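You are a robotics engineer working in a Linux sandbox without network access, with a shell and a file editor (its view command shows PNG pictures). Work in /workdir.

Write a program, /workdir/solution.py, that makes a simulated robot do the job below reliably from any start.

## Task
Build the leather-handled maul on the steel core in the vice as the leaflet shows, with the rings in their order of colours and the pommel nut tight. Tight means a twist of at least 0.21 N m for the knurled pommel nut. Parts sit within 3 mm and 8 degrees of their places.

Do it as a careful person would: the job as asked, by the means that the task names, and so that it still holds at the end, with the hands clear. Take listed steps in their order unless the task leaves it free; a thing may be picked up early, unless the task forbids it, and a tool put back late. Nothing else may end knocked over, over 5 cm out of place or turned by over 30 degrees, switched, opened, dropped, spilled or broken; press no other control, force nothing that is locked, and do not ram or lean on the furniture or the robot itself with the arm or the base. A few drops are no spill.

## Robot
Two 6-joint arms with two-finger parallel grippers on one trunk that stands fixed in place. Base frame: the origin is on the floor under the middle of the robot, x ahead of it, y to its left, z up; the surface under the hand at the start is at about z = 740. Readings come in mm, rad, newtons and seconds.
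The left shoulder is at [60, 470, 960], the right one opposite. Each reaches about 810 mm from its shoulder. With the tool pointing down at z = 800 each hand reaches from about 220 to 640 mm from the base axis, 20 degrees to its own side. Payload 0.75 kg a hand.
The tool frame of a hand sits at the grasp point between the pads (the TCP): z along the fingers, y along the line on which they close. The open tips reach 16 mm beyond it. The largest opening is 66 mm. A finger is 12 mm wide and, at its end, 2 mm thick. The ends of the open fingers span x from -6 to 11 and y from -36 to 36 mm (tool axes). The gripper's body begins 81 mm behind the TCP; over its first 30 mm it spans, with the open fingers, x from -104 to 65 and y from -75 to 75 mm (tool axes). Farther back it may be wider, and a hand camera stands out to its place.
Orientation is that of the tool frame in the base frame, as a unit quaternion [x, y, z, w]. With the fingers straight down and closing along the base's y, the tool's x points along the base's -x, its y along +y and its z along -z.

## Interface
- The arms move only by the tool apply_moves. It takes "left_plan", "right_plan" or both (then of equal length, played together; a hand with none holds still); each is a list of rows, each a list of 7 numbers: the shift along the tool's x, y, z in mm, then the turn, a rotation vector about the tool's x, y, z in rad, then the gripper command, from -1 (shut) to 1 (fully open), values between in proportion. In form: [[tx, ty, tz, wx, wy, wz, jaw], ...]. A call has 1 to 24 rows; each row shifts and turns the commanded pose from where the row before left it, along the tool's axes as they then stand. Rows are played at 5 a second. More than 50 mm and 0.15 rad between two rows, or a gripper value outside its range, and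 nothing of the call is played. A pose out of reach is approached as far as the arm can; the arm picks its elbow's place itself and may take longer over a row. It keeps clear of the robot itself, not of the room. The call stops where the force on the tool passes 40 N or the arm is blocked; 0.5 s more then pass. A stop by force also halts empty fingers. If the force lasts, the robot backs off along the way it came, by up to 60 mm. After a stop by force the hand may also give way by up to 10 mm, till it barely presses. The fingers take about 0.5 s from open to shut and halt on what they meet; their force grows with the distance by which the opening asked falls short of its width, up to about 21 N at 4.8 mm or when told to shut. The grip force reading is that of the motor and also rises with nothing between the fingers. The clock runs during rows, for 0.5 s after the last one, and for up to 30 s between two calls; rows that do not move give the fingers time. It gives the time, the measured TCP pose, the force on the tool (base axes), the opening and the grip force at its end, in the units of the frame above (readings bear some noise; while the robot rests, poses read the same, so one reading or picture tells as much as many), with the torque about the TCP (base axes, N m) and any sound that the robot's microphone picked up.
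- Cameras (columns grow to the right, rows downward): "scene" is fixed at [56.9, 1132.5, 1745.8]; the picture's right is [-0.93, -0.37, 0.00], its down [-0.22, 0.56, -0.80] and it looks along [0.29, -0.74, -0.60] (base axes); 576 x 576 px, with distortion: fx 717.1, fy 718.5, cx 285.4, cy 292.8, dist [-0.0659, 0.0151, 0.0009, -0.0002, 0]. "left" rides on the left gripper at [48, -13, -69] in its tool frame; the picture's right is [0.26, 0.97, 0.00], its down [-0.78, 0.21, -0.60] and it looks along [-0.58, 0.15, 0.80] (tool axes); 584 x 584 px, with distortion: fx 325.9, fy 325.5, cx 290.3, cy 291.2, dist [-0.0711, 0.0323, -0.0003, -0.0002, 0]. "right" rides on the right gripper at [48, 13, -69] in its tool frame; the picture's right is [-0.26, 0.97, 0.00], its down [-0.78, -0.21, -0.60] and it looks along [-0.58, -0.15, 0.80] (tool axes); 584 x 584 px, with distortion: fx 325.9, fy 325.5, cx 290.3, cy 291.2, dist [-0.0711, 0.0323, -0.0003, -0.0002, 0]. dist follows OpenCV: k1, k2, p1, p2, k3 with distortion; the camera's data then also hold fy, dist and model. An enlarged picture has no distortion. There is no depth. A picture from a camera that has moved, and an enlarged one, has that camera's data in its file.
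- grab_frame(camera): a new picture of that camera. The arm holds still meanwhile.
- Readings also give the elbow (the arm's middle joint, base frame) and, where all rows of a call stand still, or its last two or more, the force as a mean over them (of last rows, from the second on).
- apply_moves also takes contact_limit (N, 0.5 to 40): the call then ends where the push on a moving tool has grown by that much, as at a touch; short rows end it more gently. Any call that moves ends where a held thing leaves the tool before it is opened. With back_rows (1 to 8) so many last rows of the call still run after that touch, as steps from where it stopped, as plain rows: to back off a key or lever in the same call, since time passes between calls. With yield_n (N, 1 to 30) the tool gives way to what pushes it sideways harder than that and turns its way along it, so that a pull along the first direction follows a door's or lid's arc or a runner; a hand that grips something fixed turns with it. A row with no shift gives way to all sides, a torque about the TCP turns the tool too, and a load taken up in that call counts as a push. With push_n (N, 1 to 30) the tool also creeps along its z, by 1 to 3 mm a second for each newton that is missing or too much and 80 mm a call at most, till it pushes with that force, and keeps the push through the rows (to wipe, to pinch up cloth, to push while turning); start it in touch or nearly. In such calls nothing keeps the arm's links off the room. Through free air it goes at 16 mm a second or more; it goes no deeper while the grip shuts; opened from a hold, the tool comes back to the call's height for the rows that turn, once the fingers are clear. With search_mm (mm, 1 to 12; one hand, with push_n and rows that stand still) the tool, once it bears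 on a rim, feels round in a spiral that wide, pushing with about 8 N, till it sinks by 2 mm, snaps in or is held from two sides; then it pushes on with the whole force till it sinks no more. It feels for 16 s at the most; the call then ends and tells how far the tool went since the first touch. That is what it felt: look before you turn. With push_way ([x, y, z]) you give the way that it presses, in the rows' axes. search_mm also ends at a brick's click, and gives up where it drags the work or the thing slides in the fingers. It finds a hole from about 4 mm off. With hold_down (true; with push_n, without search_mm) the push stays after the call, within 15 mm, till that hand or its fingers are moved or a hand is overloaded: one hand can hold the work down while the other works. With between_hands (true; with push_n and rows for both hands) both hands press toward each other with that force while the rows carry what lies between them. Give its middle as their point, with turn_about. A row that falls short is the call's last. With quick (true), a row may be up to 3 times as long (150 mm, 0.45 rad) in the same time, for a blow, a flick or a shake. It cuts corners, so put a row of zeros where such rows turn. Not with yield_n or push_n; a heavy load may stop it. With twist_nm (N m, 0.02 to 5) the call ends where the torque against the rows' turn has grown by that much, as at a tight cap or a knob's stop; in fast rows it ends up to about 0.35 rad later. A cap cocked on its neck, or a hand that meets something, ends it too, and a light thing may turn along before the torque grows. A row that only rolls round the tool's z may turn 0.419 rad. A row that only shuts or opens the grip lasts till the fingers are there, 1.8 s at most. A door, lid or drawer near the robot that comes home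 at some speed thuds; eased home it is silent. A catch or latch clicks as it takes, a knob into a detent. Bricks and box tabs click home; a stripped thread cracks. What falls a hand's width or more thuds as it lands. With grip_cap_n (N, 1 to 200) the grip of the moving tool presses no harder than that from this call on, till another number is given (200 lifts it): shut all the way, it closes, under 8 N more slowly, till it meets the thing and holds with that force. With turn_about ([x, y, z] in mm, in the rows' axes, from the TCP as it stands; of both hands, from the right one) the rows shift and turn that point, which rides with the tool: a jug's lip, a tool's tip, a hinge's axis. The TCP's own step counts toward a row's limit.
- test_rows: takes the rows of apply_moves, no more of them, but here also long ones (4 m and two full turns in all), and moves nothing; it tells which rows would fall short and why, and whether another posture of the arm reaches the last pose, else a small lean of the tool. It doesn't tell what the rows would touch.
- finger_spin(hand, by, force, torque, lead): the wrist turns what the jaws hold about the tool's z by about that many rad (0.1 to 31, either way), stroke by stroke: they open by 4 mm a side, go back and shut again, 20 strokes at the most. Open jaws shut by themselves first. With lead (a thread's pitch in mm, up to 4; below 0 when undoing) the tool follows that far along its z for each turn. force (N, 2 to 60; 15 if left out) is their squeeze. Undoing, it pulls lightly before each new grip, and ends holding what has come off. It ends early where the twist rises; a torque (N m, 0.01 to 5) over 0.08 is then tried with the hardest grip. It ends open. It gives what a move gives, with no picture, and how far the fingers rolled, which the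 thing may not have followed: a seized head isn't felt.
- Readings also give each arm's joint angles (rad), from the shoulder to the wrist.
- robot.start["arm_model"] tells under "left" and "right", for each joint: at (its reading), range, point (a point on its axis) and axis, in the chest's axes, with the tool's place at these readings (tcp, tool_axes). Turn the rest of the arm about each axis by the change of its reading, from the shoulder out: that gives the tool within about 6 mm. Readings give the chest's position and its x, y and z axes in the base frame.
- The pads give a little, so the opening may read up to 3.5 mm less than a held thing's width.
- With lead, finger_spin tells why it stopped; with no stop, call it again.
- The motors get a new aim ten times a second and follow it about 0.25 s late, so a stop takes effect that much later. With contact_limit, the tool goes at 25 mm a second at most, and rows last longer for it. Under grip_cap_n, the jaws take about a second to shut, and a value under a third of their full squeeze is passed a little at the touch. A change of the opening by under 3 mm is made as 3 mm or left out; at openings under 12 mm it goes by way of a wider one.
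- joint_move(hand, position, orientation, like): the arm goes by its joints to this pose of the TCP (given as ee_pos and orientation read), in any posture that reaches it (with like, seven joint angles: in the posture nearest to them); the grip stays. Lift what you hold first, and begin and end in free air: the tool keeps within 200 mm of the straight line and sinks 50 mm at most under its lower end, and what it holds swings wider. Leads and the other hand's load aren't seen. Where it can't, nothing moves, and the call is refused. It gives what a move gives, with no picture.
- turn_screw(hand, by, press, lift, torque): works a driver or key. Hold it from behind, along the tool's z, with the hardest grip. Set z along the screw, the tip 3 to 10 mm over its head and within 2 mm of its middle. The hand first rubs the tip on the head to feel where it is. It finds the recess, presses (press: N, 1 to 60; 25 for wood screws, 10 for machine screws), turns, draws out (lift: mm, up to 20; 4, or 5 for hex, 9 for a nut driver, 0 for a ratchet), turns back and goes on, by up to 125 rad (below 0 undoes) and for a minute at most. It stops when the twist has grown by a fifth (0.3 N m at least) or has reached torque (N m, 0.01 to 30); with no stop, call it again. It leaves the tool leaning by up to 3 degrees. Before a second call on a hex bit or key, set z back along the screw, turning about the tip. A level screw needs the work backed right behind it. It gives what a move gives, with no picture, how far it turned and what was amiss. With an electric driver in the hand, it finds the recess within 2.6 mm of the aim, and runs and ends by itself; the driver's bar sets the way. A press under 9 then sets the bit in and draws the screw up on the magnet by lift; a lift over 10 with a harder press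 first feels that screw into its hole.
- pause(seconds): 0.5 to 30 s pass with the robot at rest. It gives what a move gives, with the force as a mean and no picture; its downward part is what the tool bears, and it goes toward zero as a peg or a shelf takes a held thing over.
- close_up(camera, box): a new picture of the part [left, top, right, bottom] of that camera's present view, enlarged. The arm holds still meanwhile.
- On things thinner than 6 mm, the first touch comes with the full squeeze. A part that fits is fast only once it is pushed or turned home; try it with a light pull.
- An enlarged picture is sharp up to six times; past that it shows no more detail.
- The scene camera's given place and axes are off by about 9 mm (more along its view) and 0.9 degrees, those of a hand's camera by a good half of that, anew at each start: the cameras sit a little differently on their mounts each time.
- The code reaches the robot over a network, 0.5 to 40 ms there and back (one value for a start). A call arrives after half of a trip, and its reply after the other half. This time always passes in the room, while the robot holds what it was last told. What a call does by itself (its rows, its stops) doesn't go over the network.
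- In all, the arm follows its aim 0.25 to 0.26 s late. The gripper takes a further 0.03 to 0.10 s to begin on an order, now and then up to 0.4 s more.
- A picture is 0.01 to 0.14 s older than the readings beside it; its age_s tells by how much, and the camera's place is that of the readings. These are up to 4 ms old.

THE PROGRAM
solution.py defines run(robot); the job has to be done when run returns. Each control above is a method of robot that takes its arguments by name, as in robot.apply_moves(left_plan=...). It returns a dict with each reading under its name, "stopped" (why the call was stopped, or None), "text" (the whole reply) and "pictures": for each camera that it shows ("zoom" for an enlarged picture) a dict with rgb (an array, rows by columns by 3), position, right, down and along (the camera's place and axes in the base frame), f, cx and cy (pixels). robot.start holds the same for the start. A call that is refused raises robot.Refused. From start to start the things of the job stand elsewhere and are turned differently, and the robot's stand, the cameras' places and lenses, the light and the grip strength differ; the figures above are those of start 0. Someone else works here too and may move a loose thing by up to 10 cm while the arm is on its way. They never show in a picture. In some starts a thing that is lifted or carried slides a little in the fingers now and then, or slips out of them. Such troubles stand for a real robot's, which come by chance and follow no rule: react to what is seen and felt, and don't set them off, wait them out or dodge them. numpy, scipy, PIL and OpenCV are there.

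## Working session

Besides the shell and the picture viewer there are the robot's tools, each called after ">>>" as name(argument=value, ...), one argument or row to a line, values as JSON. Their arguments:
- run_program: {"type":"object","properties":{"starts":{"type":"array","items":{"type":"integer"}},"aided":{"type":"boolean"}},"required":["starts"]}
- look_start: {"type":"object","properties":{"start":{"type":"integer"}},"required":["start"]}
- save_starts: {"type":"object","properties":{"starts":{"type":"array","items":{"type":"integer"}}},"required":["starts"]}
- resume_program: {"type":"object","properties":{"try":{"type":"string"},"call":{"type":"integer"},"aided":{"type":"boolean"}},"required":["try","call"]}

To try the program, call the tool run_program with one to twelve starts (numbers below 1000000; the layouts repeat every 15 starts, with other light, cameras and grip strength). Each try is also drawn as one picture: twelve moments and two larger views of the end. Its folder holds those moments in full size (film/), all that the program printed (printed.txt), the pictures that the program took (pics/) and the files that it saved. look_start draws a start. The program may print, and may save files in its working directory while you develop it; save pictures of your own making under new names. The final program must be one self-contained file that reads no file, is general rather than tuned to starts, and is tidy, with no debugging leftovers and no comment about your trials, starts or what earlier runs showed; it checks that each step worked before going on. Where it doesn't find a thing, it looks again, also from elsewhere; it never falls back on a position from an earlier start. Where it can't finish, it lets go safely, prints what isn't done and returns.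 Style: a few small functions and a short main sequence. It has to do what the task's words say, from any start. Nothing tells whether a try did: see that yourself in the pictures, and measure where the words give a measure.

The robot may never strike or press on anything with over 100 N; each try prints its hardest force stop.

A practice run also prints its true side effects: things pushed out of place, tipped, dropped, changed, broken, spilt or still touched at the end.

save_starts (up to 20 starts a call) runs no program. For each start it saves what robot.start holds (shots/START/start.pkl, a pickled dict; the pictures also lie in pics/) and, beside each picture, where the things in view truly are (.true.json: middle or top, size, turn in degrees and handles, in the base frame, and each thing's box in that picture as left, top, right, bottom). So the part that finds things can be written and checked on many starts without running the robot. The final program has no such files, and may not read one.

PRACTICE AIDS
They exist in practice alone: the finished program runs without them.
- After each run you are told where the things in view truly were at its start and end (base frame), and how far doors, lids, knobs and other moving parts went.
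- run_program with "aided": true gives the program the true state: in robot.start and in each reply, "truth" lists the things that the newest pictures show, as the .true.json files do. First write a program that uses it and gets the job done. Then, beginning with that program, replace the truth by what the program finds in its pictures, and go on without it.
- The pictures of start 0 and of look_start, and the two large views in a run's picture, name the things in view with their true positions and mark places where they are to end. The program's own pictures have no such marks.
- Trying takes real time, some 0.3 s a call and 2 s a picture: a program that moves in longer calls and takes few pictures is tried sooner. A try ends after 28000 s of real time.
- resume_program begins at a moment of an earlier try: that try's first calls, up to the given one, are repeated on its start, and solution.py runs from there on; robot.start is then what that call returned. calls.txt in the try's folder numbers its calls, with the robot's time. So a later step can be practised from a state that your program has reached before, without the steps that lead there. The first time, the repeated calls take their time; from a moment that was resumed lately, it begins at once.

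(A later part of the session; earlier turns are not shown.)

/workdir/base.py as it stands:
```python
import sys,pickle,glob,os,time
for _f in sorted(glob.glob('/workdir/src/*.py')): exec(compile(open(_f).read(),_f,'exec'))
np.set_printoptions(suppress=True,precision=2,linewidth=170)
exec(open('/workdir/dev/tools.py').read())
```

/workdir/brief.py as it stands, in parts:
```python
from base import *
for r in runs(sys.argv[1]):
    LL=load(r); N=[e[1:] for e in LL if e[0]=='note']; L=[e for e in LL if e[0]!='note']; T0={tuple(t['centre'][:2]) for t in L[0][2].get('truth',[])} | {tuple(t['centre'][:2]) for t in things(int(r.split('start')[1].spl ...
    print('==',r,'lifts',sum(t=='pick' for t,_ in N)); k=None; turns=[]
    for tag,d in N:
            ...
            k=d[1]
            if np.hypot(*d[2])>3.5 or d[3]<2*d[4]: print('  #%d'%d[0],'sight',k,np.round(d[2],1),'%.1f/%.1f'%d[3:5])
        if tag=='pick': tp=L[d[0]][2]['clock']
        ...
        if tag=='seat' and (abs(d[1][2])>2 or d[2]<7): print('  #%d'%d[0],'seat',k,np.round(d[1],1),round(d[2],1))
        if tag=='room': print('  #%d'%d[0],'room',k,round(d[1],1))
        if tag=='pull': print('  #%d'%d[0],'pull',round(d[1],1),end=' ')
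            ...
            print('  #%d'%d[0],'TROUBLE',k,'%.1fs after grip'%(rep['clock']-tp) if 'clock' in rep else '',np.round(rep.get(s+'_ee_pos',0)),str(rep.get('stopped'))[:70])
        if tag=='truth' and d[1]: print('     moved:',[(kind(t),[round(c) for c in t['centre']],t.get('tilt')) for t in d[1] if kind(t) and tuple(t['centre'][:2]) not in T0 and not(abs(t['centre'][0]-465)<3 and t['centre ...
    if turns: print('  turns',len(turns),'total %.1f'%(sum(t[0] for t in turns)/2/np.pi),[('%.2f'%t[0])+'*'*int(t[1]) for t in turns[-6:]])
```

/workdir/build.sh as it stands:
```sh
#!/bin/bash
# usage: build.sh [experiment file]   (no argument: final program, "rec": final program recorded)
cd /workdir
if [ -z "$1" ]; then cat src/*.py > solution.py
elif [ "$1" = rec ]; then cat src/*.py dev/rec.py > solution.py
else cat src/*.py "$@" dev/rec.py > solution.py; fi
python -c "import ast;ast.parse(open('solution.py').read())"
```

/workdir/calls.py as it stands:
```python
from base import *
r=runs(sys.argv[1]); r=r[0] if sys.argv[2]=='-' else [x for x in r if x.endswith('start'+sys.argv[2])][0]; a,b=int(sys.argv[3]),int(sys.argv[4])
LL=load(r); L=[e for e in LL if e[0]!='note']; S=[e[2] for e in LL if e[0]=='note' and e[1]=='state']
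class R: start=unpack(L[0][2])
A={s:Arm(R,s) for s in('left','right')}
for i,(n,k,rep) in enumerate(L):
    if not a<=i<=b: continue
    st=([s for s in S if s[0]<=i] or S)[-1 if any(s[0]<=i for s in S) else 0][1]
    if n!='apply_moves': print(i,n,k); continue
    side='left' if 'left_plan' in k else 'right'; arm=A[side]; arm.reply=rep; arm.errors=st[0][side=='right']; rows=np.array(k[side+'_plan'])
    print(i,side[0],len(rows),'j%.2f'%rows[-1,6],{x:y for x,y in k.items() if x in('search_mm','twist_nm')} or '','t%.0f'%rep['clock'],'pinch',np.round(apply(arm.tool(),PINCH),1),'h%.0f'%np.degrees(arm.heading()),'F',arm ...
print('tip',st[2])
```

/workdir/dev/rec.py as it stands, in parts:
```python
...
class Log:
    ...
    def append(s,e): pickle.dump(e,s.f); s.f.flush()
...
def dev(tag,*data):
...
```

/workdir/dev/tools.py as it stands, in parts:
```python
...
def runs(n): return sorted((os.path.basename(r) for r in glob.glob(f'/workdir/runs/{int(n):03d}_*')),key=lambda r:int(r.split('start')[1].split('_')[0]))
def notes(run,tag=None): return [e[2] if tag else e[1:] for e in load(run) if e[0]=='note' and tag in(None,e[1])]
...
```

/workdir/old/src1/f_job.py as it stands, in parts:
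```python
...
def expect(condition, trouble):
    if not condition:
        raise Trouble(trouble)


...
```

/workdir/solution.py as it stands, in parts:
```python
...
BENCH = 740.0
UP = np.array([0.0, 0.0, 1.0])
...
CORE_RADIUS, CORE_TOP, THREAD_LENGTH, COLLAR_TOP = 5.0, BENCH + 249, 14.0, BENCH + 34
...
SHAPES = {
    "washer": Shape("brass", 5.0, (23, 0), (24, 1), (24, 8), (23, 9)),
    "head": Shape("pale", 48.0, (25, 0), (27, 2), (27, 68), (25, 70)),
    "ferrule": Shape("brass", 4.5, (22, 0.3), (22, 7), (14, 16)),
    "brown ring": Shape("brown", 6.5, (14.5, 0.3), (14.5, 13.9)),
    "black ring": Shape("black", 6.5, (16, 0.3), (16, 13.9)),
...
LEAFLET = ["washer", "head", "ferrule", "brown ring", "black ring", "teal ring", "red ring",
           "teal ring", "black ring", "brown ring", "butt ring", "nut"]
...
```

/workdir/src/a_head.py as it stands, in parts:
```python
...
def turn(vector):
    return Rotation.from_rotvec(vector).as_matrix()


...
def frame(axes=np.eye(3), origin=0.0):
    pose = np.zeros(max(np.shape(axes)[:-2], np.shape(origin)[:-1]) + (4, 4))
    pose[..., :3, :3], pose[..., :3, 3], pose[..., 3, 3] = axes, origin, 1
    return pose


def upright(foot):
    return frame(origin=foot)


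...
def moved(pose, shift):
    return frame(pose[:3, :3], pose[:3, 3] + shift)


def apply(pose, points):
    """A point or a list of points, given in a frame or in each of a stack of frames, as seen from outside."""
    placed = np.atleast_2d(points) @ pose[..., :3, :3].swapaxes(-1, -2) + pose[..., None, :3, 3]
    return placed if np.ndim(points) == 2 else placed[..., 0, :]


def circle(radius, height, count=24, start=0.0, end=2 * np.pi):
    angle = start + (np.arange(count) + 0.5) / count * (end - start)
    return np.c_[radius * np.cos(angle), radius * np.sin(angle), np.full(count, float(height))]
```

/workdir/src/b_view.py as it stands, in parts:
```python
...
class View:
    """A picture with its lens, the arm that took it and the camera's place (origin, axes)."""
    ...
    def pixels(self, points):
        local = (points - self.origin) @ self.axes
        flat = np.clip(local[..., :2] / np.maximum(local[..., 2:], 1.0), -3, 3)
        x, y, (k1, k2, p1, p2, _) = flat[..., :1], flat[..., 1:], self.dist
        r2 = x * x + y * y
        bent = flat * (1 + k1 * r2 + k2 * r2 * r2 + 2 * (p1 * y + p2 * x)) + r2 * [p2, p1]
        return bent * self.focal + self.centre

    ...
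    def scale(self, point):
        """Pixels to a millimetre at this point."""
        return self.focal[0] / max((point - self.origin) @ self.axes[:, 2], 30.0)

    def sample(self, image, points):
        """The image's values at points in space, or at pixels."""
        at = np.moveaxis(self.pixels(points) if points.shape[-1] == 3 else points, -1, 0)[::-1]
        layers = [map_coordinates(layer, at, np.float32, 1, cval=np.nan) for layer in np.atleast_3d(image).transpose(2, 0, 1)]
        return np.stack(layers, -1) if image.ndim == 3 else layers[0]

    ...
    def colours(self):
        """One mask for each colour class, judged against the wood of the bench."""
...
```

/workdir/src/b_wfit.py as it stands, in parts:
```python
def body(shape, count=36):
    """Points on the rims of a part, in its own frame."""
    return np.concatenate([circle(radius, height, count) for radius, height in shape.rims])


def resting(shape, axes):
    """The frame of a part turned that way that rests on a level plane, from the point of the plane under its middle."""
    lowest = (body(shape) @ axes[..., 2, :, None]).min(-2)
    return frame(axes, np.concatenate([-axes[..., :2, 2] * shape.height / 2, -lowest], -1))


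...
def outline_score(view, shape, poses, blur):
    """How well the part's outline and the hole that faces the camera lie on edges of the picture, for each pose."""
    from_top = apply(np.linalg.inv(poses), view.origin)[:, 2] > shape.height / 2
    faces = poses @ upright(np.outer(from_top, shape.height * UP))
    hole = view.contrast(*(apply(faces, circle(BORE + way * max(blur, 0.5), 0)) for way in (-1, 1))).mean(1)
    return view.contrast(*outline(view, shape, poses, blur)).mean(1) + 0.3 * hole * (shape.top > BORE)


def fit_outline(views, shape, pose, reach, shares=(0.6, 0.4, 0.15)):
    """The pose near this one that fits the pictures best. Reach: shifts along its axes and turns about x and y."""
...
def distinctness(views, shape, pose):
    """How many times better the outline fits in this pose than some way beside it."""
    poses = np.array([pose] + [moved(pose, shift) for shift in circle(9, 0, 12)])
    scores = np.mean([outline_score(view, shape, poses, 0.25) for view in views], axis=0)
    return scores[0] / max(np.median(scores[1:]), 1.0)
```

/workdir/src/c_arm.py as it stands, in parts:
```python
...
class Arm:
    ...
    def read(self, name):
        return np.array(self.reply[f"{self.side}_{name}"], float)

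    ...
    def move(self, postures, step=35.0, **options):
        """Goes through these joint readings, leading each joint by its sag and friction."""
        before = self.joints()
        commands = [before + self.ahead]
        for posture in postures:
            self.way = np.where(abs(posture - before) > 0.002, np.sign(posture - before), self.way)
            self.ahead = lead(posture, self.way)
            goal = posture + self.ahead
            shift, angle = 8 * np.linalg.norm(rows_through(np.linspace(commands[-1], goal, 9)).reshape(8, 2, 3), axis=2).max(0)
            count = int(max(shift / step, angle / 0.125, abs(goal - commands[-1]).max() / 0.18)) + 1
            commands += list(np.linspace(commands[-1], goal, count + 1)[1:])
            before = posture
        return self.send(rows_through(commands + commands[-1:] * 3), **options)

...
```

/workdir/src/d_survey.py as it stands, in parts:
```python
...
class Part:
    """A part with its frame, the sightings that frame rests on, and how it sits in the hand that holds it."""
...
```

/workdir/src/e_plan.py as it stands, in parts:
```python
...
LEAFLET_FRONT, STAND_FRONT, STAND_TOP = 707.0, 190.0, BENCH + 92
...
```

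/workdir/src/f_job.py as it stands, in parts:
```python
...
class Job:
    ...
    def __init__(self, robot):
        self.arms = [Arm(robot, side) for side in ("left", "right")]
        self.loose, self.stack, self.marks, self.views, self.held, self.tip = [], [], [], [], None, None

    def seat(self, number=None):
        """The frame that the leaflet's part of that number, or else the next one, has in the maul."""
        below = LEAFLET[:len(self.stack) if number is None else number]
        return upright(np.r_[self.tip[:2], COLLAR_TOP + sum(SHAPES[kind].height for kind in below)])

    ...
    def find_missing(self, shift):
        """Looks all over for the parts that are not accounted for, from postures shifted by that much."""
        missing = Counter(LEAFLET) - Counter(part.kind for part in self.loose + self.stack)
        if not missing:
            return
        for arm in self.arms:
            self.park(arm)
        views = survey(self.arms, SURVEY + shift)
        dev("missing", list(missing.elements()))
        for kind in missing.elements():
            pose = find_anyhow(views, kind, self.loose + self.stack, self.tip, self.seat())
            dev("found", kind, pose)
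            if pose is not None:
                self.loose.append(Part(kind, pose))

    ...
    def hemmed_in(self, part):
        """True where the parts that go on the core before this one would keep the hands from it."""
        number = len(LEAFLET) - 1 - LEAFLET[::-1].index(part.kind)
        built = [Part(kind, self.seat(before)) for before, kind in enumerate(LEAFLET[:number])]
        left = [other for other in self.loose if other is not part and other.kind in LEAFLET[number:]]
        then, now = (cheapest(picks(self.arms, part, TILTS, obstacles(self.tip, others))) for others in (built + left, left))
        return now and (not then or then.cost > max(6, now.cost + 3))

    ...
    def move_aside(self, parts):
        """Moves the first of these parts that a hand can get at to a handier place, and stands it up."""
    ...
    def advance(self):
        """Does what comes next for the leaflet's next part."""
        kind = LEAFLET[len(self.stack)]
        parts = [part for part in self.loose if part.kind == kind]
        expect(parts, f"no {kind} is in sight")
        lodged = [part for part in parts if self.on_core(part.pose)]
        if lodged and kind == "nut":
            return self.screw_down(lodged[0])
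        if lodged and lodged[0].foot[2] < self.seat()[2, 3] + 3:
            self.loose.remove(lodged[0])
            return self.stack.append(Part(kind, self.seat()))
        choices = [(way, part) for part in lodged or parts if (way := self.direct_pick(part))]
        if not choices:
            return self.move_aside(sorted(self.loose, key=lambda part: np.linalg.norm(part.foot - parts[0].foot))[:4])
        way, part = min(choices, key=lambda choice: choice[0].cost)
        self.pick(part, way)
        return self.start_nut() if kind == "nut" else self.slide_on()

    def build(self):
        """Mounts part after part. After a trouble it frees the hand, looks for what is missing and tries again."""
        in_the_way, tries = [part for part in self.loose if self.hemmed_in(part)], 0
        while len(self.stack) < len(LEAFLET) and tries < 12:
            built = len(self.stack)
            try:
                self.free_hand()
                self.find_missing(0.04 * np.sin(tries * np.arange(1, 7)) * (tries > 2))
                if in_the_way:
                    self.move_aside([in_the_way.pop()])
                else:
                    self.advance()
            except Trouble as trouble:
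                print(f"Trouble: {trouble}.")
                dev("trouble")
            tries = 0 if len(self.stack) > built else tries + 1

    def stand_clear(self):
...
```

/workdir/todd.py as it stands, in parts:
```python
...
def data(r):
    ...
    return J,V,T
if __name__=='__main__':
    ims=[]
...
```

```bash
cd /workdir; cat > src/d_wfind.py <<'E'
# ---------------------------------------------------------------- finding a part that has gone astray

MARK = 120


def marked(view, shape, known):
    """The picture with a fourth layer that marks the part's colour, except on the known parts."""
    mask = view.colours()[shape.colour]
    for part in known:
        rims = view.pixels(apply(part.pose, body(part.shape) * [1.1, 1.1, 1]))
        cv2.fillConvexPoly(mask, cv2.convexHull(np.int32(rims.round())), 0)
    view = copy(view)
    view.rgb = np.dstack([view.rgb, np.uint8(MARK * mask)])
    return view


def share_marked(views, points):
    """In what share of the pictures each point is marked."""
    seen = np.array([view.sample(view.rgb[..., 3], points) for view in views]) / MARK
    return np.nansum(seen, axis=0) / (np.isfinite(seen).sum(0) + 0.1 * len(views))


def marked_spots(views, shape, tip):
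    """The three likeliest places of a marked thing of the part's size, away from the core and the other kit."""
    grid = np.stack(np.meshgrid(np.arange(180, 760, 5.0), np.arange(-600, 600, 5.0), BENCH + np.arange(4, 60, 6.0)), -1)
    size, places = shape.radius / 10, grid[:, :, 0] - 4 * UP
    votes = gaussian_filter(share_marked(views, grid) ** 2, [size, size, 1]).max(2)
    votes -= gaussian_filter(votes, 3 * size)
    x, y, _ = (places - tip).transpose(2, 0, 1)
    votes[(y < -358) & (x > -75) | (places[..., 0] > LEAFLET_FRONT - 10) | (np.hypot(x, y) < 20)] = 0
    spots = []
    while votes.max() > 0.03 and len(spots) < 3:
        spots.append(places[np.unravel_index(votes.argmax(), votes.shape)])
        votes[np.linalg.norm(places - spots[-1], axis=-1) < 2 * shape.radius] = 0
    return spots


def ways_to_lie(shape, spot):
    """The poses of a part that lies or leans on the bench at that spot, or lies on something there."""
    leans = [(lean, lift) for lean in range(0, 91 if shape.reversible else 181, 30) for lift in (0, 12, 24, 36)
             if not lift or lean % 90 == 0]
    return np.array([moved(resting(shape, turn(np.radians(lean) * way)), spot + lift * UP)
                     for lean, lift in leans for way in circle(1, 0, 16 if lean % 180 else 1)])


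def fit_any(views, shape, poses):
    """The best fit from any of these poses, each of which may be some way off."""
    for blur, kept in ((shape.radius / 5, 40), (shape.radius / 8, 12), (1.0, 3)):
        tries = upright(np.r_[circle(0, 0, 1), circle(blur, 0, 6), circle(2 * blur, 0, 12)][:, None]) @ poses
        scores = sum(outline_score(view, shape, tries.reshape(-1, 4, 4), blur) for view in views).reshape(len(tries), -1)
        poses = tries[scores.argmax(0), np.arange(len(poses))][scores.max(0).argsort()[-kept:]]
    poses = np.array([fit_outline(views, shape, pose, [3, 3, 3, 8, 8], [0.5]) for pose in poses])
    return poses[sum(outline_score(view, shape, poses, 0.25) for view in views).argmax()]


def find_anyhow(views, shape, known, tip, seat):
    """The pose of a part that lies in any way on the bench or sits on the core; None where it is not seen."""
    views, inside = [marked(view, shape, known) for view in views], 0.7 * body(shape, 8) + 0.15 * shape.height * UP
    on_core = [np.array([seat]), upright(tip - np.outer([4, THREAD_LENGTH], UP))]
    best, most = None, 1.7
    for poses in [ways_to_lie(shape, spot) for spot in marked_spots(views, shape, tip)] + on_core:
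        near = apply(poses[0], inside)
        chosen = sorted(views, key=lambda view: -share_marked([view], near).mean() * view.scale(near[0]) ** 0.5)[:7]
        pose = fit_any(chosen, shape, poses)
        there = distinctness(chosen, shape, pose)
        dev("try", pose[:3, 3], np.degrees(np.arccos(pose[2, 2])), there, 10 * share_marked(views, apply(pose, inside)).mean())
        if there > most and share_marked(views, apply(pose, inside)).mean() > 0.35:
            best, most = pose, there
    if best is not None and best[2, 2] > 0.98:
        return upright(np.r_[best[:2, 3], BENCH if best[2, 3] < BENCH + 4 else best[2, 3]])
    return best


E
python - <<'E'
p='/workdir/src/f_job.py'; s=open(p).read()
s=s.replace('''        for kind in missing.elements():
            pose = find_anyhow(views, kind, self.loose + self.stack, self.tip, self.seat())
''','''        for kind in missing.elements():
            alike = [part for part in self.stack if part.shape.colour == SHAPES[kind].colour]
            pose = find_anyhow(views, SHAPES[kind], self.loose + alike, self.tip, self.seat())
''')
s=s.replace('''        self.loose, self.stack, self.marks, self.views, self.held, self.tip = [], [], [], [], None, None
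''','''        self.loose, self.stack, self.marks, self.views, self.held, self.tip = [], [], [], [], None, None
        self.examined = []
''')
s=s.replace('''        kind = LEAFLET[len(self.stack)]
        parts = [''','''        for part in [part for part in self.loose if part not in self.examined]:
            self.examined.append(part)
            if self.hemmed_in(part):
                return self.move_aside([part])
        kind = LEAFLET[len(self.stack)]
        parts = [''')
s=s.replace('''        in_the_way, tries = [part for part in self.loose if self.hemmed_in(part)], 0
''','''        tries = 0
''')
s=s.replace('''                if in_the_way:
                    self.move_aside([in_the_way.pop()])
                else:
                    self.advance()
''','''                self.advance()
''')
s=s.replace('''        number = len(LEAFLET) - 1 - LEAFLET[::-1].index(part.kind)
''','''        number = len(LEAFLET) - 1 - LEAFLET[::-1].index(part.kind)
        if number == len(self.stack):
            return False
''')
open(p,'w').write(s)
p='/workdir/src/c_arm.py'; s=open(p).read()
s=s.replace('''        for posture in postures:
            self.way =''','''        for posture in postures:
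            expect(posture is not None, f"the {self.side} hand cannot reach there")
            self.way =''')
open(p,'w').write(s)
E
cat > tany.py <<'E'
from todd import *
import base, functools
_c=functools.lru_cache(20)(View.colours); View.colours=lambda v:{k:m.copy() for k,m in _c(v).items()}
for r in [runs(38)[int(i)] for i in sys.argv[1]]:
    J,V,T=data(r); P=[]
    for t in T:
        s=SHAPES[kind(t)]; p=Part(kind(t),upright(t['at']-s.height/2*UP)); p.t=t
        if t['tilt']==90: a=np.radians(t['yaw']+90); p.pose=frame(turn(np.pi/2*np.array([-np.sin(a),np.cos(a),0])),t['at'])@upright(-s.height/2*UP)
        P.append(p)
    for p in P:
        if p.t['tilt']!=90 and p.kind not in('nut','butt ring'): continue
        t0=time.time(); S=[]; find_anyhow.__globals__['dev']=lambda tag,*d:S.append('%.1f/%.0f'%d[2:])
        pose=find_anyhow(V,p.shape,[q for q in P if q is not p],J.tip,J.seat())
        print(r,p.kind,p.t['tilt'],None if pose is None else 'err %.1f tilt %.0f'%(np.linalg.norm(apply(pose,p.shape.height/2*UP)-p.t['at']),np.degrees(np.arccos(pose[2,2]))),*S,'%.0fs'%(time.time()-t0),flush=True)
E
export OMP_NUM_THREADS=1 OPENBLAS_NUM_THREADS=1; (timeout 570 python tany.py 01 > /tmp/a.txt 2>&1 &  timeout 570 python tany.py 23 > /tmp/b.txt 2>&1; wait); cat /tmp/a.txt /tmp/b.txt; ./build.sh rec
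```

```text
038_start2 head 90 err 0.5 tilt 90 3.0/8 1.1/6 1.3/8 1.2/2 1.1/6 21s
038_start2 teal ring 90 err 0.8 tilt 92 2.2/8 1.1/0 1.3/0 7s
038_start2 butt ring 180 err 0.2 tilt 0 2.4/8 1.1/3 1.2/4 1.3/6 1.3/6 21s
038_start2 nut 180 err 1.2 tilt 180 2.4/9 1.2/0 1.3/0 12s
038_start3 brown ring 90 err 0.9 tilt 90 2.4/9 1.2/0 1.2/0 8s
038_start3 butt ring 0 err 3.3 tilt 15 2.6/8 1.4/8 1.6/7 1.2/6 1.2/6 20s
038_start3 nut 90 err 1.2 tilt 90 2.2/8 1.3/0 1.2/0 11s
038_start7 butt ring 90 err 0.9 tilt 90 1.9/6 1.3/6 1.3/6 1.3/7 1.3/4 21s
038_start7 nut 0 err 0.4 tilt 0 2.1/8 1.2/0 1.2/0 11s
038_start9 ferrule 90 err 1.0 tilt 91 2.4/9 1.1/0 1.2/0 10s
038_start9 butt ring 180 err 0.7 tilt 0 2.4/8 1.3/3 1.2/5 1.2/6 1.2/6 21s
038_start9 nut 0 err 0.5 tilt 0 2.1/8 1.3/0 1.2/0 11s
```

```bash
cd /workdir; python - <<'E'
p='/workdir/src/d_wfind.py'; s=open(p).read()
s=s.replace('''    """The best fit from any of these poses, each of which may be some way off."""
''','''    """The best fit from any of these poses, each of which may be some way off. Level poses are favoured."""
    def level(poses):
        return abs(poses[..., 2, 2]) > 0.999

    def score(poses, blur):
        return sum(outline_score(view, shape, poses, blur) for view in views) * (1 + 0.1 * level(poses))

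''')
s=s.replace('''        scores = sum(outline_score(view, shape, tries.reshape(-1, 4, 4), blur) for view in views).reshape(len(tries), -1)
''','''        scores = score(tries.reshape(-1, 4, 4), blur).reshape(len(tries), -1)
''')
s=s.replace('''[3, 3, 3, 8, 8], [0.5]) for pose in poses])
    return poses[sum(outline_score(view, shape, poses, 0.25) for view in views).argmax()]
''','''[3, 3, 3] + [8 * ~level(pose)] * 2, [0.5]) for pose in poses])
    return poses[score(poses, 0.25).argmax()]
''')
open(p,'w').write(s)
E
export OMP_NUM_THREADS=1 OPENBLAS_NUM_THREADS=1; (timeout 570 python tany.py 01 > /tmp/a.txt 2>&1 &  timeout 570 python tany.py 23 > /tmp/b.txt 2>&1; wait); cat /tmp/a.txt /tmp/b.txt; ./build.sh rec
```

```text
038_start2 head 90 err 0.5 tilt 90 3.0/8 1.1/6 1.2/7 1.2/2 1.1/6 21s
038_start2 teal ring 90 err 0.8 tilt 92 2.2/8 1.1/0 1.3/0 6s
038_start2 butt ring 180 err 0.2 tilt 0 2.4/8 1.4/5 1.2/4 1.2/6 1.1/6 20s
038_start2 nut 180 err 1.2 tilt 180 2.4/9 1.2/0 1.3/0 11s
038_start3 brown ring 90 err 0.9 tilt 90 2.4/9 1.2/0 1.2/0 7s
038_start3 butt ring 0 err 0.4 tilt 0 2.5/8 1.4/7 1.3/7 1.2/6 1.1/6 19s
038_start3 nut 90 err 1.2 tilt 90 2.2/8 1.3/0 1.2/0 10s
038_start7 butt ring 90 err 0.9 tilt 90 1.9/6 1.3/6 1.3/6 1.3/7 1.1/4 21s
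038_start7 nut 0 err 0.4 tilt 0 2.1/8 1.2/0 1.2/0 11s
038_start9 ferrule 90 err 1.0 tilt 91 2.4/9 1.1/0 1.2/0 10s
038_start9 butt ring 180 err 0.7 tilt 0 2.4/8 1.1/2 1.2/5 1.2/6 1.2/6 20s
038_start9 nut 0 err 0.4 tilt 0 2.1/8 1.3/0 1.2/0 11s
```

>>> run_program(
  starts=[0,1,5,14],
  aided=true,
)

```text
start 0: the program ran to its end; ended at 1176 s after 506 calls; force stops 0; side effects: none; picture: runs/039_start0/film.png
truly, at the start (base frame, mm): wide brass washer middle [306.0, 114.0, 744.0], turned -59.0 degrees; maul head middle [439.0, 413.0, 775.0], turned -57.0 degrees; tapered brass ferrule middle [582.0, -34.0, 748.0], turned -111.0 degrees; leather handle ring middle [398.0, -26.0, 747.0], turned 73.0 degrees; leather handle ring middle [331.0, -34.0, 747.0], turned 64.0 degrees; leather handle ring middle [639.0, 68.0, 747.0], turned -12.0 degrees; leather handle ring middle [486.0, 289.0, 747.0], turned -86.0 degrees; leather handle ring middle [625.0, 275.0, 747.0], turned -153.0 degrees; leather handle ring middle [374.0, 268.0, 747.0], turned 91.0 degrees; leather handle ring middle [496.0, -56.0, 747.0], turned -60.0 degrees; steel butt ring middle [384.0, 61.0, 745.0], turned 169.0 degrees; knurled pommel nut middle [547.0, 134.0, 751.0], turned -38.0 degrees
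truly, at the end (base frame, mm): wide brass washer middle [465.0, 120.0, 778.0], turned 13.0 degrees; maul head middle [465.0, 120.0, 818.0], turned -27.0 degrees; tapered brass ferrule middle [465.0, 120.0, 861.0], turned -136.0 degrees; leather handle ring middle [465.0, 120.0, 959.0], turned 93.0 degrees; leather handle ring middle [465.0, 120.0, 890.0], turned 84.0 degrees; leather handle ring middle [465.0, 120.0, 932.0], turned -14.0 degrees; leather handle ring middle [465.0, 120.0, 918.0], turned -57.0 degrees; leather handle ring middle [465.0, 120.0, 904.0], turned -173.0 degrees; leather handle ring middle [465.0, 120.0, 945.0], turned 141.0 degrees; leather handle ring middle [465.0, 120.0, 876.0], turned -112.0 degrees; steel butt ring middle [465.0, 120.0, 971.0], turned 154.0 degrees; knurled pommel nut middle [465.0, 120.0, 988.0], turned -14.0 degrees; dog collar middle [440.0, -512.0, 755.0], turned -90.0 degrees
Trouble: the butt ring did not come up.
The maul is built and its nut is tight.

start 1: the program ran to its end; ended at 1146 s after 522 calls; force stops 0; side effects: none; picture: runs/039_start1/film.png
truly, at the start (base frame, mm): wide brass washer middle [367.0, 208.0, 744.0], turned 120.0 degrees; maul head middle [463.0, 351.0, 775.0], turned -81.0 degrees; tapered brass ferrule middle [370.0, -83.0, 748.0], turned -142.0 degrees; leather handle ring middle [461.0, -103.0, 747.0], turned -51.0 degrees; leather handle ring middle [567.0, 393.0, 747.0], turned 90.0 degrees; leather handle ring middle [540.0, 101.0, 747.0], turned 168.0 degrees; leather handle ring middle [271.0, 242.0, 747.0], turned -169.0 degrees; leather handle ring middle [364.0, 374.0, 747.0], turned 55.0 degrees; leather handle ring middle [439.0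, 57.0, 747.0], turned 95.0 degrees; leather handle ring middle [612.0, 78.0, 747.0], turned -28.0 degrees; steel butt ring middle [561.0, 196.0, 745.0], turned -43.0 degrees; knurled pommel nut middle [628.0, -45.0, 751.0], turned -172.0 degrees
truly, at the end (base frame, mm): wide brass washer middle [465.0, 170.0, 778.0], turned 89.0 degrees; maul head middle [465.0, 170.0, 818.0], turned -89.0 degrees; tapered brass ferrule middle [465.0, 170.0, 861.0], turned -56.0 degrees; leather handle ring middle [465.0, 170.0, 876.0], turned -23.0 degrees; leather handle ring middle [465.0, 170.0, 890.0], turned 20.0 degrees; leather handle ring middle [465.0, 170.0, 904.0], turned 95.0 degrees; leather handle ring middle [465.0, 170.0, 918.0], turned -110.0 degrees; leather handle ring middle [465.0, 170.0, 932.0], turned 92.0 degrees; leather handle ring middle [465.0, 170.0, 946.0], turned 37.0 degrees; leather handle ring middle [465.0, 170.0, 959.0], turned 13.0 degrees; steel butt ring middle [465.0, 170.0, 971.0], turned 16.0 degrees; knurled pommel nut middle [465.0, 170.0, 988.0], turned -157.0 degrees; dog collar middle [440.0, -462.0, 755.0], turned -90.0 degrees
Trouble: the fingers did not close on the washer.
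The maul is built and its nut is tight.

start 5: the program ran to its end; ended at 1164 s after 491 calls; force stops 0; side effects: none; picture: runs/039_start5/film.png
truly, at the start (base frame, mm): wide brass washer middle [287.0, 91.0, 744.0], turned -166.0 degrees; maul head middle [363.0, 293.0, 775.0], turned 152.0 degrees; tapered brass ferrule middle [658.0, -313.0, 748.0], turned -47.0 degrees; leather handle ring middle [312.0, -204.0, 747.0], turned 169.0 degrees; leather handle ring middle [368.0, -110.0, 747.0], turned 159.0 degrees; leather handle ring middle [489.0, -283.0, 747.0], turned 6.0 degrees; leather handle ring middle [531.0, -124.0, 747.0], turned 39.0 degrees; leather handle ring middle [460.0, 126.0, 747.0], turned -143.0 degrees; leather handle ring middle [561.0, 35.0, 747.0], turned -94.0 degrees; leather handle ring middle [410.0, 68.0, 747.0], turned 86.0 degrees; steel butt ring middle [454.0, -170.0, 745.0], turned 140.0 degrees; knurled pommel nut middle [401.0, -30.0, 751.0], turned 148.0 degrees
truly, at the end (base frame, mm): wide brass washer middle [465.0, -30.0, 778.0], turned -143.0 degrees; maul head middle [465.0, -30.0, 818.0], turned 94.0 degrees; tapered brass ferrule middle [465.0, -29.0, 861.0], turned 47.0 degrees; leather handle ring middle [465.0, -30.0, 876.0], turned -171.0 degrees; leather handle ring middle [465.0, -30.0, 890.0], turned 161.0 degrees; leather handle ring middle [465.0, -30.0, 932.0], turned -3.0 degrees; leather handle ring middle [465.0, -30.0, 918.0], turned 0.0 degrees; leather handle ring middle [465.0, -30.0, 904.0], turned -86.0 degrees; leather handle ring middle [465.0, -30.0, 946.0], turned -64.0 degrees; leather handle ring middle [465.0, -30.0, 959.0], turned 56.0 degrees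; steel butt ring middle [466.0, -30.0, 971.0], turned 115.0 degrees; knurled pommel nut middle [465.0, -30.0, 988.0], turned 137.0 degrees
Trouble: the right hand stopped in row 5 (right hand): the held thing left the tool; the commanded pose is now the measured one.
The maul is built and its nut is tight.

start 14: the program ran to its end; ended at 1119 s after 468 calls; force stops 1, the hardest at 54 N; side effects: none; picture: runs/039_start14/film.png
truly, at the start (base frame, mm): wide brass washer middle [597.0, 96.0, 744.0], turned -107.0 degrees; maul head middle [582.0, -79.0, 775.0], turned -10.0 degrees; tapered brass ferrule middle [549.0, -337.0, 748.0], turned -37.0 degrees; leather handle ring middle [324.0, -46.0, 747.0], turned 122.0 degrees; leather handle ring middle [276.0, -196.0, 747.0], turned -144.0 degrees; leather handle ring middle [295.0, 39.0, 747.0], turned -35.0 degrees; leather handle ring middle [485.0, 165.0, 747.0], turned -46.0 degrees; leather handle ring middle [412.0, 103.0, 747.0], turned -109.0 degrees; leather handle ring middle [357.0, -228.0, 747.0], turned 45.0 degrees; leather handle ring middle [472.0, 32.0, 747.0], turned -69.0 degrees; steel butt ring middle [591.0, -240.0, 745.0], turned 39.0 degrees; knurled pommel nut middle [433.0, -259.0, 751.0], turned 178.0 degrees
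truly, at the end (base frame, mm): wide brass washer middle [465.0, -130.0, 778.0], turned -94.0 degrees; maul head middle [465.0, -130.0, 818.0], turned -68.0 degrees; tapered brass ferrule middle [465.0, -130.0, 861.0], turned -66.0 degrees; leather handle ring middle [465.0, -130.0, 876.0], turned 114.0 degrees; leather handle ring middle [465.0, -130.0, 945.0], turned 159.0 degrees; leather handle ring middle [465.0, -130.0, 932.0], turned -17.0 degrees; leather handle ring middle [465.0, -130.0, 918.0], turned -42.0 degrees; leather handle ring middle [465.0, -130.0, 904.0], turned -127.0 degrees; leather handle ring middle [465.0, -130.0, 890.0], turned 95.0 degrees; leather handle ring middle [465.0, -130.0, 959.0], turned -23.0 degrees; steel butt ring middle [465.0, -130.0, 971.0], turned 57.0 degrees; knurled pommel nut middle [465.0, -130.0, 988.0], turned 107.0 degrees
Trouble: the washer is not where it was.
Trouble: the left hand stopped in row 5 (left hand): the force on the tool passed its limit at 54 N (the readings are from after the stop); the commanded pose is now the measured one.
Trouble: the left hand stopped in row 6 (left hand): the arm was blocked (hand on something outside); the commanded pose is now the measured one.
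Trouble: the left hand stopped in row 6 (left hand): the arm was blocked; the commanded pose is now the measured one.
The maul is built and its nut is tight.
```

```bash
cd /workdir; cat > show.py <<'E'
from base import *
def fmt(x):
    if isinstance(x,(str,bool,np.bool_)) or x is None: return str(x)
    if isinstance(x,list): return ','.join(map(str,x))
    if isinstance(x,np.ndarray): return str(np.round(x,1).tolist()).replace(' ','') if x.ndim==1 else fmt(x[:3,3])+'t%.0f'%np.degrees(np.arccos(np.clip(x[2,2],-1,1)))
    return '%.1f'%x
if __name__=='__main__':
  for r in runs(sys.argv[1]):
    if len(sys.argv)>2 and sys.argv[2]!='-' and not r.endswith('start'+sys.argv[2]): continue
    a,b=(int(sys.argv[3]),int(sys.argv[4])) if len(sys.argv)>3 else (0,10**9)
    print('==',r); line=''
    for tag,d in notes(r):
        if tag in('state','truth') or not a<=d[0]<=b: continue
        if tag in('sight','missing'): print(line); line='#%d'%d[0]
        line+=' |'+tag+(' #%d'%d[0] if tag in('trouble','room') else '')+' '+' '.join(fmt(x) for x in d[1:])
    print(line)
E
sed -i 's/arm.heading()/heading(arm.tool())/' calls.py
python - <<'E'
p='/workdir/brief.py'; s=open(p).read()
s=s.replace("from base import *","from show import *")
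s=s.replace("d[3]<2*d[4]: print('  #%d'%d[0],'sight',k,np.round(d[2],1),'%.1f/%.1f'%d[3:5])","d[3]<2: print('  #%d'%d[0],'sight',k,np.round(d[2],1),'%.1f'%d[3])")
s=s.replace("d[2]<7)","d[2]<1.9)")
s=s.replace("        if tag=='room'","        if tag in('found','put') or tag=='nut' and d[2]<2.2: print('  #%d'%d[0],tag,*map(fmt,d[1:]))\n        if tag=='room'")
s=s.replace("if tag=='truth' and d[1]:","if tag=='truth' and d[1] and L[d[0]-2][2].get('clock',0)!=last and (last:=L[d[0]-2][2].get('clock',0)):").replace("k=None; turns=[]","k=None; turns=[]; last=None; tp=0")
open(p,'w').write(s)
E
python brief.py 39
```

```text
== 039_start0 lifts 13
  #143 end brown ring 5.5 
  #282 TROUBLE butt ring 3.1s after grip [367.  51. 822.] stopped in row 4 (left hand): the held thing left the tool; the comman
     moved: [('butt ring', [384, 64, 745], 0)]
     moved: [('butt ring', [384, 64, 745], 0)]
  #336 found butt ring [382.5,70.0,740.0]t0
  #373 pull 0.4   turns 22 total 6.1 ['1.93', '1.93', '1.92', '1.30*', '0.24*', '0.25*']
== 039_start1 lifts 15
  #63 put 0.5 [491.0,-30.8,740.3] 0.5
  #74 TROUBLE washer 0.0s after grip [370. 221. 760.] None
     moved: [('washer', [378, 257, 744], 0), ('teal ring', [492, -30, 747], 0)]
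     moved: [('washer', [378, 257, 744], 0), ('teal ring', [492, -30, 747], 0)]
  #128 found washer [378.6,256.7,740.0]t0
  #166 end head 8.4 
  #191 seat ferrule [-0.6 -0.4  0.5] 1.9
  #299 end teal ring 12.0 
  #378 put 0.2 [330.2,149.2,740.9] 0.5
  #400 pull 0.3   turns 22 total 6.2 ['1.92', '1.92', '1.92', '1.84*', '0.22*', '0.22*']
== 039_start5 lifts 13
  #52 sight washer [ 2.6 -3.9] 2.3
  #70 sight head [ 5.9 -1.2] 3.2
  #78 grasp head [-4.6  0.7  1.3] 0deg 2.9
  #89 room head 7.4
  #138 seat brown ring [-0.9  2.6  2.4] 2.3
  #277 TROUBLE butt ring 5.0s after grip [ 436. -170.  953.] stopped in row 5 (right hand): the held thing left the tool; the comma
     moved: [('butt ring', [384, -220, 745], 180)]
     moved: [('butt ring', [384, -220, 745], 180)]
  #331 found butt ring [386.0,-221.6,740.0]t0
  #370 pull 0.3   turns 23 total 6.1 ['1.91', '1.92', '1.92', '1.79*', '0.20*', '0.21*']
== 039_start14 lifts 12
  #52 sight washer [-0.8  7.4] 1.2
  #52 TROUBLE washer  0 None
     moved: [('washer', [616, 144, 744], 0)]
  #104 found washer [615.7,143.6,740.0]t0
  #124 room washer 1.0
  #125 TROUBLE washer 35.3s after grip [ 464. -128.  838.] stopped in row 5 (left hand): the force on the tool passed its limit a
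     moved: []
  #127 room washer 0.5
  #128 TROUBLE washer 40.6s after grip [ 448. -113.  840.] stopped in row 6 (left hand): the arm was blocked (hand on something o
     moved: []
  #130 room washer 1.1
  #131 TROUBLE washer 46.0s after grip [ 439. -103.  876.] stopped in row 6 (left hand): the arm was blocked; the commanded pose 
     moved: []
  #153 end head 9.6 
  #288 room teal ring 6.7
  #360 pull 1.5   turns 22 total 6.0 ['1.93', '1.92', '1.91', '1.13*', '0.07*', '0.09*']
```

```bash
cd /workdir; python show.py 39 14 100 160; python calls.py 39 14 112 142; python show.py 39 1 130 320
```

```text
== 039_start14

#102 |missing washer |try [615.7,143.6,739.9] 0.0 2.5 6.4 |try [686.8,-228.5,787.7] 89.1 1.5 1.1 |try [674.3,-75.7,760.5] 60.3 1.3 0.0 |try [453.5,-138.1,773.8] 0.0 1.2 0.0 |try [456.7,-125.2,974.6] 0.0 1.2 0.0 |found washer [615.7,143.6,740.0]t0
#107 |sight washer [1.7,-0.9] 2.8 1.0 |pick l 50.0 [0.8,0.0,0.2] -2.2 |grasp [-3.1,0.6,1.2] 0.0 4.3 |at [0.9,0.9,3.6] |in [-0.5,1.3,-65.6] |grasp [0.3,-0.1,-0.1] 0.0 3.2 |end 1.1  |seat [0.9,1.4,0.9] 2.7 |room #124 1.0 1.0 |trouble #125  |room #127 0.5 1.0 |trouble #128  |room #130 1.1 1.0 |trouble #131 
#139 |sight head [0.4,2.9] 3.9 1.0 |pick r 50.0 [0.9,0.0,-0.5] -1.5 |grasp [-0.1,-0.2,-0.2] 0.6 2.0 |at [-0.3,0.9,3.0] |in [-1.3,-0.0,-24.5] |grasp [1.5,0.5,-0.3] -0.6 1.8 |end 9.6  |seat [0.2,1.0,0.6] 3.7
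#160 |sight ferrule [1.0,0.8] 3.0 1.0
112 l 6 j-1.00  t242 pinch [613.  144.7 755.5] h-60 F [ 5. -2. -5.] M [ 0.   -0.04  0.01] gap 45.8 g32  
113 l 8 j-1.00  t244 pinch [599.6 173.  809.9] h-60 F [ 4. -2. -4.] M [ 0.01 -0.06  0.02] gap 45.8 g33  
114 l 22 j-1.00  t249 pinch [ 458.4 -133.4 1021.7] h-50 F [-1.  4. -2.] M [ 0.08  0.03 -0.04] gap 45.8 g33  
115 close_up {'camera': 'left', 'box': [111, 46, 462, 398]}
116 l 5 j-1.00  t251 pinch [ 474.1 -129.4  999.5] h-49 F [ 0. -1.  1.] M [0.07 0.01 0.01] gap 45.8 g33  
117 l 4 j-1.00  t252 pinch [ 463.7 -136.4  994.9] h-49 F [ 4. -8. -1.] M [ 0.   -0.01 -0.01] gap 45.8 g32  
118 l 4 j-1.00  t254 pinch [ 467.8 -133.   994.3] h-48 F [ 5. -8. -0.] M [0.05 0.03 0.04] gap 45.8 g33  
119 l 4 j-1.00  t255 pinch [ 467.4 -133.   996.9] h-48 F [-1.  2. -1.] M [0.05 0.04 0.02] gap 45.8 g33  
120 l 3 j-1.00 {'search_mm': 4} t267 pinch [ 465.9 -132.7  927.8] h-49 F [1. 0. 1.] M [0.07 0.03 0.  ] gap 45.8 g33  
121 close_up {'camera': 'left', 'box': [108, 42, 472, 407]}
122 l 22 j-1.00  t272 pinch [ 466.3 -131.8  779.7] h-48 F [-1.  4.  3.] M [-0.01 -0.01 -0.04] gap 45.8 g33  
123 l 3 j0.82  t274 pinch [ 464.  -133.3  778.6] h-49 F [-0.  4.  2.] M [ 0.01 -0.03 -0.01] gap 59.8 g0  
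124 close_up {'camera': 'left', 'box': [117, 50, 471, 404]}
125 l 12 j0.82  t276 pinch [ 470.6 -133.4  825.9] h-45 F [-20.  27.   2.] M [-4.7  -3.48 -0.05] gap 59.8 g0 stopped in row 5 (left hand): the force on the tool passed its limit at 54 N (the readings are from after the stop); the commanded pose is now the measured one 
126 pause {'seconds': 3}
127 grab_frame {'camera': 'scene'}
128 l 10 j0.82  t281 pinch [ 453.7 -116.1  826.6] h-43 F [-9. 14. -1.] M [-2.1  -1.48  0.04] gap 59.8 g0 stopped in row 6 (left hand): the arm was blocked (hand on something outside); the commanded pose is now the measured one 
129 pause {'seconds': 3}
130 grab_frame {'camera': 'scene'}
131 l 10 j0.82  t286 pinch [ 443.5 -105.   862.4] h-43 F [-4.  6.  0.] M [-0.01  0.    0.  ] gap 59.8 g0 stopped in row 6 (left hand): the arm was blocked; the commanded pose is now the measured one 
132 pause {'seconds': 3}
133 grab_frame {'camera': 'scene'}
134 l 9 j0.82  t292 pinch [ 410.4  -55.9 1046.7] h-42 F [ 4. -7.  1.] M [-0.02 -0.05  0.02] gap 59.8 g0  
135 l 24 j0.82  t298 pinch [ 263.5  473.9 1134.2] h-2 F [ 1. -1.  3.] M [ 0.01 -0.06  0.03] gap 59.8 g0  
136 l 2 j0.82  t299 pinch [ 263.4  473.9 1134.1] h-2 F [ 1. -1.  1.] M [ 0.   -0.01  0.04] gap 59.8 g0  
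137 r 3 j1.00  t300 pinch [ 260.1 -476.  1139.7] h0 F [0. 0. 0.] M [0.02 0.01 0.03] gap 65.9 g0  
138 r 22 j1.00  t305 pinch [ 566.2 -116.2  837.9] h69 F [-3. -1.  1.] M [0.   0.02 0.03] gap 65.9 g0  
139 close_up {'camera': 'right', 'box': [109, 0, 408, 298]}
140 r 7 j1.00  t308 pinch [582.  -79.3 795.5] h70 F [-5. -2.  2.] M [ 0.02 -0.01  0.02] gap 65.9 g0  
141 r 4 j1.00  t309 pinch [581.3 -80.  788.8] h70 F [-4. -2.  1.] M [0.03 0.01 0.05] gap 65.9 g0  
142 r 3 j-1.00  t310 pinch [581.6 -79.  788.9] h70 F [-1. -1.  1.] M [-0.02  0.08  0.  ] gap 52.5 g33  
tip [ 464.65 -131.02  988.85]
== 039_start1

#131 |sight washer [0.8,0.9] 3.3 1.0 |pick l 50.0 [-0.5,0.0,1.4] -0.4 |grasp [-1.8,-0.0,0.5] -0.4 2.8 |at [-0.4,-0.0,2.6] |in [-0.6,-0.2,-71.2] |grasp [0.1,-0.2,0.0] 1.7 2.3 |end 0.1  |seat [-1.2,0.0,0.6] 2.5
#152 |sight head [1.0,0.2] 4.2 1.0 |pick l 50.0 [0.9,0.0,-1.3] -1.2 |grasp [-0.6,-0.1,-0.1] 0.7 2.4 |at [0.2,-0.1,3.4] |in [-2.5,-0.3,-21.6] |grasp [2.4,-0.2,0.2] -2.3 2.5 |end 8.4  |seat [0.3,-0.3,0.1] 3.0
#173 |sight ferrule [-0.1,0.4] 2.4 1.0 |pick l 50.0 [1.7,0.0,-1.1] -0.8 |grasp [0.9,-0.2,-0.2] -0.9 2.1 |at [-0.7,0.1,3.1] |in [0.1,-0.8,-66.1] |grasp [0.2,0.3,-0.1] 0.6 1.8 |end -0.3  |seat [-0.6,-0.4,0.5] 1.9
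#194 |sight brown ring [-0.2,0.1] 2.6 1.0 |pick l 40.0 [0.4,0.0,0.4] -1.4 |grasp [0.4,-0.2,1.2] -0.1 2.9 |at [1.0,-0.7,3.7] |in [-0.0,-0.5,-64.9] |grasp [0.1,0.0,-0.1] 1.7 2.3 |end -0.2  |seat [-1.3,0.1,0.6] 2.5
#217 |sight black ring [-0.2,0.3] 4.1 1.0 |pick l 30.0 [0.9,0.0,1.1] -0.8 |grasp [0.2,-0.1,0.8] 0.2 3.8 |at [-0.1,-0.2,4.6] |in [0.1,-0.4,-68.6] |grasp [-0.8,-0.0,0.2] 4.4 2.8 |end 0.7  |seat [-0.2,-0.5,-0.4] 3.1
#243 |sight teal ring [-0.2,-0.1] 4.0 1.0 |pick l 30.0 [0.5,0.0,0.1] -2.0 |grasp [1.7,-0.1,-2.8] 2.7 3.6 |at [0.5,0.3,3.5] |in [0.0,-0.4,-74.5] |grasp [-0.2,-0.1,-0.1] 2.0 2.4 |end 1.9  |seat [-0.2,-0.3,0.1] 3.0
#267 |sight red ring [-0.1,0.1] 3.5 1.0 |pick l 30.0 [-0.8,0.0,-1.0] -1.4 |grasp [-0.1,-0.2,0.1] -0.2 3.6 |at [-0.0,0.0,5.4] |in [-0.5,-0.4,-65.5] |grasp [-0.3,-0.0,0.2] 0.7 2.4 |end 1.3  |seat [-0.5,-0.2,-0.2] 2.8
#286 |sight teal ring [-0.0,-0.1] 4.0 1.0 |pick l 30.0 [0.3,0.0,0.1] -1.2 |grasp [-0.1,-0.2,0.5] 0.3 3.4 |at [-0.0,-1.1,4.0] |in [-0.0,-0.5,-28.8] |grasp [-1.0,-0.0,0.2] 5.3 2.5 |end 12.0  |seat [-0.3,-0.4,0.3] 3.1
#306 |sight black ring [-0.2,0.2] 4.1 1.0 |pick l 30.0 [0.9,0.0,-0.6] -1.2 |grasp [1.5,-0.2,0.6] 0.1 3.9 |at [-1.2,-0.9,4.1] |in [0.1,-1.0,-50.2] |grasp [-2.2,0.1,0.7] 0.3 2.1 |end 1.6 
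```

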